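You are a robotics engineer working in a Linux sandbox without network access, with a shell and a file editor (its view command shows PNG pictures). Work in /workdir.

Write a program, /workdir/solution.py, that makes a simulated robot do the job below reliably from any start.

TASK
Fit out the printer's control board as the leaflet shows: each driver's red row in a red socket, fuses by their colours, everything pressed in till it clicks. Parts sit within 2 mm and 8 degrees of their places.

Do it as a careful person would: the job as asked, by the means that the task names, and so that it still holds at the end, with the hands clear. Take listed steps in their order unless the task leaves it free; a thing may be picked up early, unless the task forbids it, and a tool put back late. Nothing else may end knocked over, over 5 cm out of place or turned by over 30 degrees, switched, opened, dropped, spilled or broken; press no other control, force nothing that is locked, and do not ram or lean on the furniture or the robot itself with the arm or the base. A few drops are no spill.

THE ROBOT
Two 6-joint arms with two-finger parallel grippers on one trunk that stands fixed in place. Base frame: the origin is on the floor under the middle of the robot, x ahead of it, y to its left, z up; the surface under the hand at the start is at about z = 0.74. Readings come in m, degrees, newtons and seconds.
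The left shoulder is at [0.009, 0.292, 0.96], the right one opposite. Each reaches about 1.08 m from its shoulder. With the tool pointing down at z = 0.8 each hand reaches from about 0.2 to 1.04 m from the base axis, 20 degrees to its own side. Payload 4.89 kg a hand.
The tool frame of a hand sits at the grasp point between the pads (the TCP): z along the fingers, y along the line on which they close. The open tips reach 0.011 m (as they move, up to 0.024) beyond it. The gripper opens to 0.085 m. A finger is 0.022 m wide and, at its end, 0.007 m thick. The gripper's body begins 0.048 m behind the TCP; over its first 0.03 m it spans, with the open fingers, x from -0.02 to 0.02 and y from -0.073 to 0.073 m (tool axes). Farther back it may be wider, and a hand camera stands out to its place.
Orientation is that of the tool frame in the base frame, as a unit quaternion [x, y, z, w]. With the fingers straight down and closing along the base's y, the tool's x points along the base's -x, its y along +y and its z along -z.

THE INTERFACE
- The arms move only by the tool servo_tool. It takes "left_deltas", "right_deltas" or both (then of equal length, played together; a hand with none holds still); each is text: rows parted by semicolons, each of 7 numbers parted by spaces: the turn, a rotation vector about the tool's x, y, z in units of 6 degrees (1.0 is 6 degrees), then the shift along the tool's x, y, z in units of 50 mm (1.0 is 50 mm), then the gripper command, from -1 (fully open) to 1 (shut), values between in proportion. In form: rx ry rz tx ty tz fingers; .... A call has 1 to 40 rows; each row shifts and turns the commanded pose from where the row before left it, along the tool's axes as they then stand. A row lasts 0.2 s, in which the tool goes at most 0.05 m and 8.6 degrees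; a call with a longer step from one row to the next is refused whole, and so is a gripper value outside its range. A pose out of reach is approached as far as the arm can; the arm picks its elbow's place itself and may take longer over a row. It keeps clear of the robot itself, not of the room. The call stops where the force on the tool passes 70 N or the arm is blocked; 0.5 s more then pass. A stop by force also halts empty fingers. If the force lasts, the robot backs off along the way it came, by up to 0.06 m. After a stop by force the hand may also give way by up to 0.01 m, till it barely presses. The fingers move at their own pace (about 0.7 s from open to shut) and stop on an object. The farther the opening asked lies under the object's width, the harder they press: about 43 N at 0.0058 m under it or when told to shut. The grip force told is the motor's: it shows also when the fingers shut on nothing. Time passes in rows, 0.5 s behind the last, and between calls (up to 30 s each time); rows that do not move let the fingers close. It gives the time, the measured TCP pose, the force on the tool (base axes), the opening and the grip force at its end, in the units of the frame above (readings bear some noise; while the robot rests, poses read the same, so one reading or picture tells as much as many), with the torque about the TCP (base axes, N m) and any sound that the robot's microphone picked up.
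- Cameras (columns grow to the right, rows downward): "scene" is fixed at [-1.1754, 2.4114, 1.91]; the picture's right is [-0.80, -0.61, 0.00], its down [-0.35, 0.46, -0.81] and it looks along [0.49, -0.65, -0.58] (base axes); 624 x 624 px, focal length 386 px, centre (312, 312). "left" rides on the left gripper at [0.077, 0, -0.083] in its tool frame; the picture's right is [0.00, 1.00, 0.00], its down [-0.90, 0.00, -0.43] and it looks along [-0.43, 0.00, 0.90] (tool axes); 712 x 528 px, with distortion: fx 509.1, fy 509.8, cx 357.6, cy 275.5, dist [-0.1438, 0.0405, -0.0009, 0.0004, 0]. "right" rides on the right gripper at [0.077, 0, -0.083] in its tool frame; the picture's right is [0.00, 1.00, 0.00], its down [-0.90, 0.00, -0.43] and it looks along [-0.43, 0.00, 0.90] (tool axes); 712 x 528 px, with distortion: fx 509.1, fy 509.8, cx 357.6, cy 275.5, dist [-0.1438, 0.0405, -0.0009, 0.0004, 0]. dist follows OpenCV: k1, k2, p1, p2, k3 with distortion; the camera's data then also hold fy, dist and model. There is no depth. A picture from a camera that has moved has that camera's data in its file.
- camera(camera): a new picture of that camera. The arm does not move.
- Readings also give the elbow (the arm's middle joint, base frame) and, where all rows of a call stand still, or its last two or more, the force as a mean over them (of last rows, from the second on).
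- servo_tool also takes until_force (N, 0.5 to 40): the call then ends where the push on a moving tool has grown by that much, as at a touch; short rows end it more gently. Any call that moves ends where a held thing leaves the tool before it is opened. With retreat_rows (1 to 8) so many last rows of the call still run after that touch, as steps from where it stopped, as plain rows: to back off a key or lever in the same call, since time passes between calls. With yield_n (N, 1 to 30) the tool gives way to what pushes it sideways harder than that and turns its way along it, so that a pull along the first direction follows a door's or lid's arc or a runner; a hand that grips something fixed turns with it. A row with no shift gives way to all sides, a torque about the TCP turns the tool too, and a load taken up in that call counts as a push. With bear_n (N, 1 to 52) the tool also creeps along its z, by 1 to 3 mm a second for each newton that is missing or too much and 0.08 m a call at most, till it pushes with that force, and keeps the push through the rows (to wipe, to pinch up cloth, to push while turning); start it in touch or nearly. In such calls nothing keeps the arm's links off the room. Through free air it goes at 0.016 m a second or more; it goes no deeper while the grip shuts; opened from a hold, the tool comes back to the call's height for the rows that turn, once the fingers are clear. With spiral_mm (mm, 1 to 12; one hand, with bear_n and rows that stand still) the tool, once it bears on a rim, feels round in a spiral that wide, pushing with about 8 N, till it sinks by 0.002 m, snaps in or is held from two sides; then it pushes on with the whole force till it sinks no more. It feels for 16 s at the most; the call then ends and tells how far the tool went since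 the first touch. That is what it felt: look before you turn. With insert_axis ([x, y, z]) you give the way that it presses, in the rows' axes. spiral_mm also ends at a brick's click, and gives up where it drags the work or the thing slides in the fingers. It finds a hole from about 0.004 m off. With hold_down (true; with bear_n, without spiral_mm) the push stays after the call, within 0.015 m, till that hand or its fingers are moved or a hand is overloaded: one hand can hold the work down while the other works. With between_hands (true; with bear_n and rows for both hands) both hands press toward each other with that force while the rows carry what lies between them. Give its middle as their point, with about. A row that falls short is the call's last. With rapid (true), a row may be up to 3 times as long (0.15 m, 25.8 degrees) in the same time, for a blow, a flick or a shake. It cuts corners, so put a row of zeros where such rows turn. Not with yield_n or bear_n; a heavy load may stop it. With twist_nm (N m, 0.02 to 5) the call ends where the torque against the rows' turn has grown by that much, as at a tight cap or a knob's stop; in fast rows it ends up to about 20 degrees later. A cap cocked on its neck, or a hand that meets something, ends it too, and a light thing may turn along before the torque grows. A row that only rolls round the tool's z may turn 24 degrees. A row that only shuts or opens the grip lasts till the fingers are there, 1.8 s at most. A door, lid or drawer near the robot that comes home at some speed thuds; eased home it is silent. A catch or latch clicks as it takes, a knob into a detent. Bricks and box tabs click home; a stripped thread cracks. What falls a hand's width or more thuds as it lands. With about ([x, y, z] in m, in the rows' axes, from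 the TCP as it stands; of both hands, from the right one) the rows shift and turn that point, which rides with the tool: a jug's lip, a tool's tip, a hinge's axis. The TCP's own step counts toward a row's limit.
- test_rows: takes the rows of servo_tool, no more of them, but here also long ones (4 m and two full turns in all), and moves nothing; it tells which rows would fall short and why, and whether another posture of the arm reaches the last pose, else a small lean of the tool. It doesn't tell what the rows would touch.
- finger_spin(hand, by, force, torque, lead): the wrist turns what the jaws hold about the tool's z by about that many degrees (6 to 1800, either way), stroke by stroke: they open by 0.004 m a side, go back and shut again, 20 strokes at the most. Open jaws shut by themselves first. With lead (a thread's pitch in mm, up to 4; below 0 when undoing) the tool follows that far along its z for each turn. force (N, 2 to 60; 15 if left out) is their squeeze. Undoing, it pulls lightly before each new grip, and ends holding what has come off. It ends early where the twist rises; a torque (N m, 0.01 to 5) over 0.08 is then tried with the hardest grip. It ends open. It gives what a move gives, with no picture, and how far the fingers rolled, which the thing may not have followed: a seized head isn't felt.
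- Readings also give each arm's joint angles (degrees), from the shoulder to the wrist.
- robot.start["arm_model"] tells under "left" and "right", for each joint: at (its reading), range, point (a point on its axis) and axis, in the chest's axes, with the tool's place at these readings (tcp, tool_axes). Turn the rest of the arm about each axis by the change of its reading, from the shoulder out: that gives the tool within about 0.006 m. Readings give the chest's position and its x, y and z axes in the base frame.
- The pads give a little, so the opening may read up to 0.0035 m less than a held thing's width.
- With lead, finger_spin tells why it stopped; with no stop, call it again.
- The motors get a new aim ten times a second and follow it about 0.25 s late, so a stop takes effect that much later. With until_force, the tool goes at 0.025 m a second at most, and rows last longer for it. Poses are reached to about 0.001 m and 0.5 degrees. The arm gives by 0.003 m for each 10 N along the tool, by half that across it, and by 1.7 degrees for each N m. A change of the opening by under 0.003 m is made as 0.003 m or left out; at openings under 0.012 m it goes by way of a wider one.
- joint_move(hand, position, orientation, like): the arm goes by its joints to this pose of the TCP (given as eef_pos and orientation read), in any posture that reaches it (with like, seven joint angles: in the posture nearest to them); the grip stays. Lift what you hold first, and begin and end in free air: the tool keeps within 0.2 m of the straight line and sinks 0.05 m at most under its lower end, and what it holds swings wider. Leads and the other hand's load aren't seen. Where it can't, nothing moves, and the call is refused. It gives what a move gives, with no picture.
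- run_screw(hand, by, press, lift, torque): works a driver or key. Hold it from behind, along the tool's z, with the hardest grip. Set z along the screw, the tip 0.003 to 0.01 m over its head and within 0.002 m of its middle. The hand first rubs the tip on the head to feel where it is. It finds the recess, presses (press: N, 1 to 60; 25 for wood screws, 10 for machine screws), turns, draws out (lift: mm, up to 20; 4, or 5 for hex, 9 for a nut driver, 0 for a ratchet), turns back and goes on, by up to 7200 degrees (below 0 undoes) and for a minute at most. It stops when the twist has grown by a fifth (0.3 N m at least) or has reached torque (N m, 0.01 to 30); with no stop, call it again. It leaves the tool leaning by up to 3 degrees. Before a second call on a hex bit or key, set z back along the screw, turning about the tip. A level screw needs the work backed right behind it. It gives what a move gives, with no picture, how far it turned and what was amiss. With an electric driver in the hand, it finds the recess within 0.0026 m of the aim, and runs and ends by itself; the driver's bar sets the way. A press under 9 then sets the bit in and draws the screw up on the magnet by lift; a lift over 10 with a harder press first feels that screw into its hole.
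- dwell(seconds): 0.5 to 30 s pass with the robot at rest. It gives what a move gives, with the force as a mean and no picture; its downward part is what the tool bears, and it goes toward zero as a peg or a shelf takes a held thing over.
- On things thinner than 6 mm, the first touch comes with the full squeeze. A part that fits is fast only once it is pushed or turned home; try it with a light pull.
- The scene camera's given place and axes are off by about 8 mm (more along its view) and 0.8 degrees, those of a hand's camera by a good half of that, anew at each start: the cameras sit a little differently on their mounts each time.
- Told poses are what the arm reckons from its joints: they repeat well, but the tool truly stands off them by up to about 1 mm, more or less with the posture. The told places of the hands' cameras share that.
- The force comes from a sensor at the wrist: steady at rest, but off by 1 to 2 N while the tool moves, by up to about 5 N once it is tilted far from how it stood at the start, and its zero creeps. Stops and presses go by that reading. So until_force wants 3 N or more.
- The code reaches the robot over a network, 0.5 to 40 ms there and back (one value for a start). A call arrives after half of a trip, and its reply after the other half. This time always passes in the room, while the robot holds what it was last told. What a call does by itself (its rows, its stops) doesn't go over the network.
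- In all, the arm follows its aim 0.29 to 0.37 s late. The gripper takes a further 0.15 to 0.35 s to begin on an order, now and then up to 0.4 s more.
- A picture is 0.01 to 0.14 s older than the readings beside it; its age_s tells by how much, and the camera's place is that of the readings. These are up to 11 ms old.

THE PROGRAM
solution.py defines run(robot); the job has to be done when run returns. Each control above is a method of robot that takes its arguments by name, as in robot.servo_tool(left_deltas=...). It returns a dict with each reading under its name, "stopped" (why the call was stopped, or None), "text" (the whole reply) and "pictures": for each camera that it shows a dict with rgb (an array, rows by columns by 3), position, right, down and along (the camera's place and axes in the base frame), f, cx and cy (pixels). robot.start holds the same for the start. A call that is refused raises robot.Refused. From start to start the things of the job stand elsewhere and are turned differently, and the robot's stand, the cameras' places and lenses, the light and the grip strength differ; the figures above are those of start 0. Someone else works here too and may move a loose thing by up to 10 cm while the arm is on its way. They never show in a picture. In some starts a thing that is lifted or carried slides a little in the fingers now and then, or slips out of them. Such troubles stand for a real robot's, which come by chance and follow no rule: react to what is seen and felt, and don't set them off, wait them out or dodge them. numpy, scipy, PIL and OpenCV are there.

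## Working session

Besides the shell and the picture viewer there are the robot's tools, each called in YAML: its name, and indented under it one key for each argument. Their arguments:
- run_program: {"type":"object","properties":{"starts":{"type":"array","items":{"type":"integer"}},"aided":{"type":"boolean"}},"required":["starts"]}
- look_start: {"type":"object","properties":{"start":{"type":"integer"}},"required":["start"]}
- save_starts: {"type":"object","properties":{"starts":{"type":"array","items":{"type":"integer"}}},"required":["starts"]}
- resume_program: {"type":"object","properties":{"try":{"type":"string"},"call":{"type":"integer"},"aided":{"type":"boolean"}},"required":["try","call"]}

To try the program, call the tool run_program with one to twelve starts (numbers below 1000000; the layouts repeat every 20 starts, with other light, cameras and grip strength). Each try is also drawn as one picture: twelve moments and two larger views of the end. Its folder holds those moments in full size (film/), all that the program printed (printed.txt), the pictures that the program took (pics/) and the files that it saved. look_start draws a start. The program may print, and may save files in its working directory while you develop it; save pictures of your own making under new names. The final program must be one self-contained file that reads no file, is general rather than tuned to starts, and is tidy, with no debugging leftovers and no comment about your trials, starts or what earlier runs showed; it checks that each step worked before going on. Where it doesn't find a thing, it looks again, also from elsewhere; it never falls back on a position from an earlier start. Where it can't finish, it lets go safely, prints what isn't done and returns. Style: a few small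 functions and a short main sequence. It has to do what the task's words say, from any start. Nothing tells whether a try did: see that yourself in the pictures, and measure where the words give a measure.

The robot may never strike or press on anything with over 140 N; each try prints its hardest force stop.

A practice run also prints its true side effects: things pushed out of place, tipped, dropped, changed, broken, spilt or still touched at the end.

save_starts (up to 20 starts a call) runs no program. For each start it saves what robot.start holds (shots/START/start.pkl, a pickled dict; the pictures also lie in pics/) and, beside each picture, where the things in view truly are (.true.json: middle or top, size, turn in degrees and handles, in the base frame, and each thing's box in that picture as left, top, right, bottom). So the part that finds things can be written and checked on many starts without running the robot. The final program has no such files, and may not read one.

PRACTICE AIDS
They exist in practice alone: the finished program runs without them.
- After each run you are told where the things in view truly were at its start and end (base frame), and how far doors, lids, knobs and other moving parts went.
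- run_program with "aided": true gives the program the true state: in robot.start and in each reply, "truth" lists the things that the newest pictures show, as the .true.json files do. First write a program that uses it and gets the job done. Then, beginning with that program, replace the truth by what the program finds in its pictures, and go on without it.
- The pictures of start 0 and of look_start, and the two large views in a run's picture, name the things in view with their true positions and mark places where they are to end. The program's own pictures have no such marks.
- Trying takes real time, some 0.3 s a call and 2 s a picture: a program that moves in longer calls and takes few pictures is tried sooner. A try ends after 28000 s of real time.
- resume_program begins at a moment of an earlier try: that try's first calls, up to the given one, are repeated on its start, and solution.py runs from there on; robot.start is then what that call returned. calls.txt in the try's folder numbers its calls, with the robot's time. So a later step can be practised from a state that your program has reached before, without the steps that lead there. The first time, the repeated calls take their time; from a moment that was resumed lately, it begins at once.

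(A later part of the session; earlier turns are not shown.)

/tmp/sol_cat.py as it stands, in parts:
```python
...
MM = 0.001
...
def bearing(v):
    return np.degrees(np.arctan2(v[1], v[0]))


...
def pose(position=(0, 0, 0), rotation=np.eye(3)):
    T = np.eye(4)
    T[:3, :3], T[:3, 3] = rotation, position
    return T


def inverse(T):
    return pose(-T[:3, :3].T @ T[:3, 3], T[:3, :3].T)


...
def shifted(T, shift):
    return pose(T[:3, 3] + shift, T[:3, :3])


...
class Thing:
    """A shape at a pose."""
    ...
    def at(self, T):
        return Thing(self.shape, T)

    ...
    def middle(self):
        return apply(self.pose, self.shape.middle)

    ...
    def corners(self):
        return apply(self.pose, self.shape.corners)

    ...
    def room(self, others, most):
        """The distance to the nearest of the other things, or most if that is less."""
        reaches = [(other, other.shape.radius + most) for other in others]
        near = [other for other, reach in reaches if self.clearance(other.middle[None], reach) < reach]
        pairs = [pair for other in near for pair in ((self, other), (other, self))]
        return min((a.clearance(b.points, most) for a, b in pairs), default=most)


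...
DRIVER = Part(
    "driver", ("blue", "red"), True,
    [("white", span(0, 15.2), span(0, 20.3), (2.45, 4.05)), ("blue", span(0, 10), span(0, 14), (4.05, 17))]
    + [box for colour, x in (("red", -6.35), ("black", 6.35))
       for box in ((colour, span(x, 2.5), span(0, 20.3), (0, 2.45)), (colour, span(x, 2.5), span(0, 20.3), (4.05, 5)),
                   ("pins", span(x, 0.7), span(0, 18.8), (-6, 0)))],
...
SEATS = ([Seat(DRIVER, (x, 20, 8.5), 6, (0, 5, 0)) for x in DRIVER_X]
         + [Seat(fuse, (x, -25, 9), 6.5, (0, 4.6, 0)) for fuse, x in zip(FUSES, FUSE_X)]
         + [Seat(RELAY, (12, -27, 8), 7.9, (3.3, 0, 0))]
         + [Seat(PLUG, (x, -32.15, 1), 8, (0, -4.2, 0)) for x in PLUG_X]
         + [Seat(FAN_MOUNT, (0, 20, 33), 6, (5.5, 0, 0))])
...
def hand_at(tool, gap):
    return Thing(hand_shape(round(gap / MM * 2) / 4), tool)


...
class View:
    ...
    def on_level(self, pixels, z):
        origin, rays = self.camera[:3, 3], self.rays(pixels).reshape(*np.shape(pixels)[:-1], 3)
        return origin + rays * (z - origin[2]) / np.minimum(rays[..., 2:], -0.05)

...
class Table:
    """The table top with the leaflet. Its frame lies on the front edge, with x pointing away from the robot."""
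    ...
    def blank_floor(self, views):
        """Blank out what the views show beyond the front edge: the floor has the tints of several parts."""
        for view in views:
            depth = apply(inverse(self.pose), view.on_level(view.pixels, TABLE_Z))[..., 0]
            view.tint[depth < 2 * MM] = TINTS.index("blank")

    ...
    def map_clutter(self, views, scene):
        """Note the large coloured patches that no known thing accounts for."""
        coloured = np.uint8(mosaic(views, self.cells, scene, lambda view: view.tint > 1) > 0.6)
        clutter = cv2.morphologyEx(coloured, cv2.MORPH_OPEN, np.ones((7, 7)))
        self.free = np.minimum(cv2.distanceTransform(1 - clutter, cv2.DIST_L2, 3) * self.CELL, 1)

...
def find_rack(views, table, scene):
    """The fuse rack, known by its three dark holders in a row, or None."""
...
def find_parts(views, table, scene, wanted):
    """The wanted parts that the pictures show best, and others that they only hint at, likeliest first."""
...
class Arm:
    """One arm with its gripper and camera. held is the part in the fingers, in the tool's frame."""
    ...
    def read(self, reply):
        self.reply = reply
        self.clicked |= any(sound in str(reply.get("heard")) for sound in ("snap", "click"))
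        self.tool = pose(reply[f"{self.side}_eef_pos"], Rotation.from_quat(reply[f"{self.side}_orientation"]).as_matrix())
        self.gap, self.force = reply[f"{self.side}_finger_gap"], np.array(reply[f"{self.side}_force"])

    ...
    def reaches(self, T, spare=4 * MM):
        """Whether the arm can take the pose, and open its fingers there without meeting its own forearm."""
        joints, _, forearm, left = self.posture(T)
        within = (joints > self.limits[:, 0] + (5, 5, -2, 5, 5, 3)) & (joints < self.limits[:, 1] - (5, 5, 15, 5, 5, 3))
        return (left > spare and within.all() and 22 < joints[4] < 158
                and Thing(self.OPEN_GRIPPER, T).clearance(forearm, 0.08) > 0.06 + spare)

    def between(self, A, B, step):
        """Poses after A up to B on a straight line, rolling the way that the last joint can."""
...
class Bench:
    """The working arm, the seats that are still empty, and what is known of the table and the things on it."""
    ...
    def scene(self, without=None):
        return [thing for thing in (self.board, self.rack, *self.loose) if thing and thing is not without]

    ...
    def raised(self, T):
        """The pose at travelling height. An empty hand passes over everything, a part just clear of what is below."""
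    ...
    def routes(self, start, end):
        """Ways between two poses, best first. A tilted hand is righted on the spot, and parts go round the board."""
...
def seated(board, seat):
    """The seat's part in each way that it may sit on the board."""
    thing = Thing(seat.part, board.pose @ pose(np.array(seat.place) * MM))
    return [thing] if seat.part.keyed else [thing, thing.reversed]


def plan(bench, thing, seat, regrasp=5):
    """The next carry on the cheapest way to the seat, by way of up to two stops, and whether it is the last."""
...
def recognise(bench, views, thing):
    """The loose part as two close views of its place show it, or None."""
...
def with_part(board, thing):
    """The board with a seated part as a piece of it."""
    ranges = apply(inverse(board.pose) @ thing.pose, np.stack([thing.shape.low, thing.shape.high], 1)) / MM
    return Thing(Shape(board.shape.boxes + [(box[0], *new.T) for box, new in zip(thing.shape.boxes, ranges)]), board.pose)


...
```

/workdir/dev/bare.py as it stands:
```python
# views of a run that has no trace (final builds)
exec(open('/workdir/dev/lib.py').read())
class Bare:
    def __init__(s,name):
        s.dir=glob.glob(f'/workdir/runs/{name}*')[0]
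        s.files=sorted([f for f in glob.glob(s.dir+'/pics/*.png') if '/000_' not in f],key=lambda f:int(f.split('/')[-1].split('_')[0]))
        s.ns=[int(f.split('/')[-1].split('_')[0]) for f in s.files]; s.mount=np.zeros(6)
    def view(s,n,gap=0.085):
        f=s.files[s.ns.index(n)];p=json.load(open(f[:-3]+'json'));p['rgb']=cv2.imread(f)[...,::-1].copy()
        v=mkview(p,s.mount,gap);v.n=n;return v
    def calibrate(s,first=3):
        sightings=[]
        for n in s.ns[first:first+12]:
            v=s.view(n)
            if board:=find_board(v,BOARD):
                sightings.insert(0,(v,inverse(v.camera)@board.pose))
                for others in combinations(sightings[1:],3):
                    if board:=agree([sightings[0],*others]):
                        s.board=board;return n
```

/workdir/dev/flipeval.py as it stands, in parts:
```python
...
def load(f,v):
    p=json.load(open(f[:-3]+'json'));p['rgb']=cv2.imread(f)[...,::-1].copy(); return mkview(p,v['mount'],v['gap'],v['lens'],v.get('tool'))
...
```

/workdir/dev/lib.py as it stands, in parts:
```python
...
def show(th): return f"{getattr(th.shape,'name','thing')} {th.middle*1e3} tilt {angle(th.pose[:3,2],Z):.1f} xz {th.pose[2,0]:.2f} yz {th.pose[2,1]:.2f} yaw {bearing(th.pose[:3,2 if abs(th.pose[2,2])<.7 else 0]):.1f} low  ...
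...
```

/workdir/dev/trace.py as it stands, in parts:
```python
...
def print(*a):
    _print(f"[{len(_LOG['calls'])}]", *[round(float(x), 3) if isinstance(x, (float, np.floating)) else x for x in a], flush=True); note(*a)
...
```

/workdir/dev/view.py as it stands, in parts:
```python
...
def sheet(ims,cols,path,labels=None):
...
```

```bash
cd /workdir; grep -l "way was blocked" runs/0[34]*/printed.txt | tr '\n' ' '; echo; echo slips: $(cat runs/04[0-7]*/printed.txt | grep -c "not in the fingers"); ls shots | tr '\n' ' '; python3 - <<'P'
exec(open('/workdir/dev/bare.py').read())
R=Bare('047_start111');print(R.calibrate(),R.board.middle*1e3)
class F: start=pickle.load(open('shots/11/start.pkl','rb'))
arm=Arm(F,'right');b=Bench(arm,R.board,list(SEATS))
views=[R.view(n) for n in (37,40,44,48,51,55)] if 0 else [R.view(n) for n in (183,187,190,193,196,200)]
t=b.table=Table(views,b.board);t.blank_floor(views);scene=[b.board,t.leaflet]
b.loose,_=find_parts(views,t,scene,[s.part for s in SEATS[1:]]);t.map_clutter(views,scene+b.loose);b.rack=find_rack(views,t,scene+b.loose)
b.loose=[x for x in b.loose if np.linalg.norm(x.middle[:2]-(.703,-.314))>.02]
vs=[R.view(155),R.view(159)];th=recognise(b,vs,Thing(DRIVER,pose(vs[0].on_level(np.array([356,225.]),.75))));print(show(th))
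b.board=with_part(b.board,seated(b.board,SEATS[0])[0])
c,last=plan(b,th,SEATS[1]);arm.held=th.at(inverse(c.grip));arm.gap=c.width
start=b.raised(th.pose@c.grip);end=shifted(c.goal.pose@c.grip,6*MM*Z)
for path in b.routes(start,end):
    if all(arm.reaches(P,0) for P in path): break
path=[P for A,B in zip([start]+path,path) for P in arm.between(A,B,.02)]
for k,P in enumerate(path[:30]):
    h=arm.held.at(P@arm.held.pose);print(k+1,(P[:3,3]*1e3).round(),'yaw %.0f'%bearing(P[:3,0]),'part low %.0f'%(h.corners[:,2].min()*1e3-740),'tips %.0f'%(hand_at(P,arm.gap).corners[:,2].min()*1e3-740),'room %.0f %.0f'%(h.room(b.scene(),.05)*1e3,hand_at(P,arm.gap).room(b.scene(),.05)*1e3))
P
```

```text
runs/034_start13/printed.txt runs/042_start54/printed.txt runs/047_start111/printed.txt 
slips: 81
0 1 10 11 12 13 14 15 16 17 18 19 2 3 4 5 6 7 8 9 29 [ 843.73 -186.15  786.35]
driver [ 668.36 -108.02  751.53] tilt 0.2 xz -0.00 yz -0.00 yaw 180.0 low 0.0
1 [ 668. -108.  786.] yaw -0 part low 10 tips 22 room 50 50
2 [ 668. -108.  786.] yaw -0 part low 10 tips 22 room 50 50
3 [ 671. -120.  786.] yaw -7 part low 10 tips 22 room 47 44
4 [ 675. -131.  786.] yaw -15 part low 10 tips 22 room 35 33
5 [ 678. -143.  786.] yaw -22 part low 10 tips 22 room 24 24
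6 [ 681. -154.  792.] yaw -30 part low 16 tips 27 room 17 23
7 [ 684. -166.  792.] yaw -37 part low 16 tips 27 room 11 22
8 [ 687. -178.  792.] yaw -45 part low 16 tips 27 room 10 22
9 [ 690. -189.  797.] yaw -52 part low 21 tips 33 room 16 23
10 [ 694. -201.  797.] yaw -60 part low 21 tips 33 room 13 22
11 [ 697. -212.  797.] yaw -67 part low 21 tips 33 room 10 22
12 [ 700. -224.  797.] yaw -75 part low 21 tips 33 room 10 22
13 [ 703. -236.  797.] yaw -82 part low 21 tips 33 room 11 22
14 [ 706. -247.  797.] yaw -89 part low 21 tips 33 room 18 23
15 [ 709. -259.  786.] yaw -97 part low 10 tips 22 room 25 22
16 [ 713. -270.  786.] yaw -104 part low 10 tips 22 room 35 31
17 [ 716. -282.  786.] yaw -112 part low 10 tips 22 room 46 30
18 [ 719. -294.  786.] yaw -119 part low 10 tips 22 room 50 32
19 [ 722. -305.  786.] yaw -127 part low 10 tips 22 room 50 42
20 [ 725. -317.  786.] yaw -134 part low 10 tips 22 room 43 42
21 [ 728. -328.  786.] yaw -141 part low 10 tips 22 room 35 34
22 [ 736. -319.  786.] yaw -149 part low 10 tips 22 room 32 33
23 [ 744. -310.  786.] yaw -156 part low 10 tips 22 room 34 34
24 [ 751. -300.  787.] yaw -163 part low 11 tips 23 room 27 23
25 [ 754. -297.  803.] yaw -165 part low 27 tips 39 room 23 20
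26 [ 756. -294.  819.] yaw -168 part low 43 tips 54 room 20 17
27 [ 759. -291.  835.] yaw -170 part low 59 tips 70 room 20 25
28 [ 767. -282.  840.] yaw -178 part low 64 tips 75 room 17 25
29 [ 774. -272.  849.] yaw 175 part low 73 tips 84 room 21 27
30 [ 782. -263.  849.] yaw 168 part low 73 tips 84 room 16 23
```

```bash
cd /workdir; python3 - <<'P'
import pickle,glob
for d in ('034_start13','042_start54'):
    L=pickle.load(open(f'runs/{d}/trace.pkl','rb'))
    for i,(name,k,r) in enumerate(L['calls']):
        if r.get('stopped') and ('limit' in r['stopped'] or 'blocked' in r['stopped']):
            side='left' if 'left_deltas' in k else 'right'
            print(d,i+1,r['stopped'][:90],r[side+'_eef_pos'],r[side+'_finger_gap'],r[side+'_finger_force'],'before',L['calls'][i-1][2][side+'_finger_gap'])
# slips: tool height when it stopped, and where the part came to rest
n=0
for d in sorted(glob.glob('runs/04[0-6]*/trace.pkl')):
    L=pickle.load(open(d,'rb'))
    for i,(name,k,r) in enumerate(L['calls']):
        if r.get('stopped') and 'left the tool' in r['stopped']:
            side='left' if 'left_deltas' in k else 'right';n+=1
            print(d[5:16],i+1,round(r[side+'_eef_pos'][2],3),round(L['calls'][i-1][2][side+'_finger_gap']*1e3,1),r.get('heard') or '',end=' | ')
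print(n)
P
```

```text
034_start13 1095 stopped in row 16 (right hand): the force on the tool passed its limit at 70 N (the readin [0.7114, -0.2627, 0.8096] 0.0112 45.9 before 0.0129
034_start13 1097 stopped in row 3 (right hand): the force on the tool passed its limit at 89 N (the reading [0.7131, -0.2631, 0.8088] 0.0112 45.8 before 0.0112
034_start13 1099 stopped in row 3 (right hand): the force on the tool passed its limit at 87 N (the reading [0.7147, -0.2643, 0.8081] 0.0112 45.8 before 0.0112
034_start13 1101 stopped in row 3 (right hand): the force on the tool passed its limit at 88 N (the reading [0.7156, -0.2658, 0.8076] 0.0112 46.4 before 0.0112
034_start13 1102 stopped in row 7 (right hand): the force on the tool passed its limit at 70 N (the reading [0.716, -0.2647, 0.812] 0.0112 45.9 before 0.0112
034_start13 1103 stopped in row 4 (right hand): the force on the tool passed its limit at 70 N (the reading [0.7158, -0.2669, 0.8069] 0.0112 45.9 before 0.0112
034_start13 1105 stopped in row 3 (right hand): the force on the tool passed its limit at 82 N (the reading [0.7165, -0.2681, 0.8062] 0.0112 46.1 before 0.0112
034_start13 1107 stopped in row 3 (right hand): the force on the tool passed its limit at 81 N (the reading [0.7177, -0.27, 0.8054] 0.0112 45.6 before 0.0112
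034_start13 1109 stopped in row 3 (right hand): the force on the tool passed its limit at 83 N (the reading [0.719, -0.272, 0.8043] 0.0112 45.8 before 0.0112
034_start13 1110 stopped in row 6 (right hand): the force on the tool passed its limit at 70 N (the reading [0.7199, -0.2712, 0.8043] 0.0112 45.9 before 0.0112
042_start54 331 stopped in row 1 (left hand): the force on the tool passed its limit at 186 N (the reading [0.5368, 0.5029, 0.865] 0.0539 0.1 before 0.0
042_start54 332 stopped in row 3 (left hand): the arm was blocked (arm near the robot's body); the command [0.5635, 0.5109, 0.8507] 0.0837 0.1 before 0.0539
042_start54 333 stopped in row 1 (left hand): the arm was blocked (forearm on something outside); the comm [0.5748, 0.5104, 0.8348] 0.0825 0.1 before 0.0837
042_start54 334 stopped in row 1 (left hand): the arm was blocked (forearm on something outside); the comm [0.5797, 0.5054, 0.829] 0.0843 0.1 before 0.0825
042_start54 509 stopped in row 1 (left hand): the force on the tool passed its limit at 192 N (the reading [0.5553, 0.5172, 0.8589] 0.0542 1.5 before 0.0
042_start54 510 stopped in row 1 (left hand): the force on the tool passed its limit at 133 N (the reading [0.5478, 0.4958, 0.8595] 0.0499 0.0 before 0.0542
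042_start54 511 stopped in row 1 (left hand): the force on the tool passed its limit at 143 N (the reading [0.5723, 0.5024, 0.857] 0.0735 0.0 before 0.0499
040_start44 428 0.78 0.0  | 040_start46 405 0.769 32.5  | 040_start48 79 0.787 14.0  | 040_start48 620 0.836 19.2  | 040_start48 668 0.769 30.0  | 040_start48 670 0.778 0.0  | 042_start53 490 0.868 14.1  | 042_start54 1011 0.831 11.2  | 042_start55 532 0.786 18.9  | 042_start55 583 0.774 19.2  | 042_start55 750 0.787 22.1  | 042_start60 402 0.786 14.1  | 042_start60 403 0.794 0.0  | 042_start60 490 0.797 14.1  | 042_start66 63 0.783 20.4  | 042_start66 351 0.782 20.4  | 043_start54 764 0.865 40.0 snap | 043_start56 130 0.784 20.4  | 043_start58 85 0.804 14.0  | 043_start58 454 0.787 18.7  | 043_start58 522 0.82 18.7  | 043_start63 451 0.827 18.9  | 043_start63 581 0.804 18.9  | 043_start63 695 0.774 19.2  | 043_start65 720 0.825 11.2  | 043_start68 80 0.874 14.1  | 043_start68 626 0.779 19.2  | 043_start69 644 0.789 22.0  | 043_start69 828 0.796 20.5  | 044_start55 768 0.849 11.2  | 044_start72 83 0.873 13.9  | 044_start72 803 0.792 20.4  | 044_start94 148 0.854 13.9  | 044_start94 855 0.818 22.1  | 044_start94 971 0.78 20.4  | 046_start10 464 0.785 18.7  | 046_start10 983 0.81 40.0  | 046_start10 223 0.783 20.3  | 046_start10 308 0.786 15.1  | 046_start94 95 0.867 13.9  | 046_start94 435 0.78 20.4  | 046_start94 938 0.774 19.2  | 046_start94 1022 0.796 18.0  | 43
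```

```bash
cd /workdir; cmp solution.py bak/final_048.py && echo same
python3 - <<'P'
exec(open('/workdir/dev/bare.py').read())
R=Bare('047_start114');ims=[];lab=[]
fs=R.files
for f in fs[-11:-8]+fs[-3:]:
    ims.append(cv2.resize(cv2.imread(f)[...,::-1],None,fx=.75,fy=.75,interpolation=cv2.INTER_AREA));lab.append(f.split('/')[-1])
sheet(ims,3,'v/114a.png',lab)
P
```

```text
same
```

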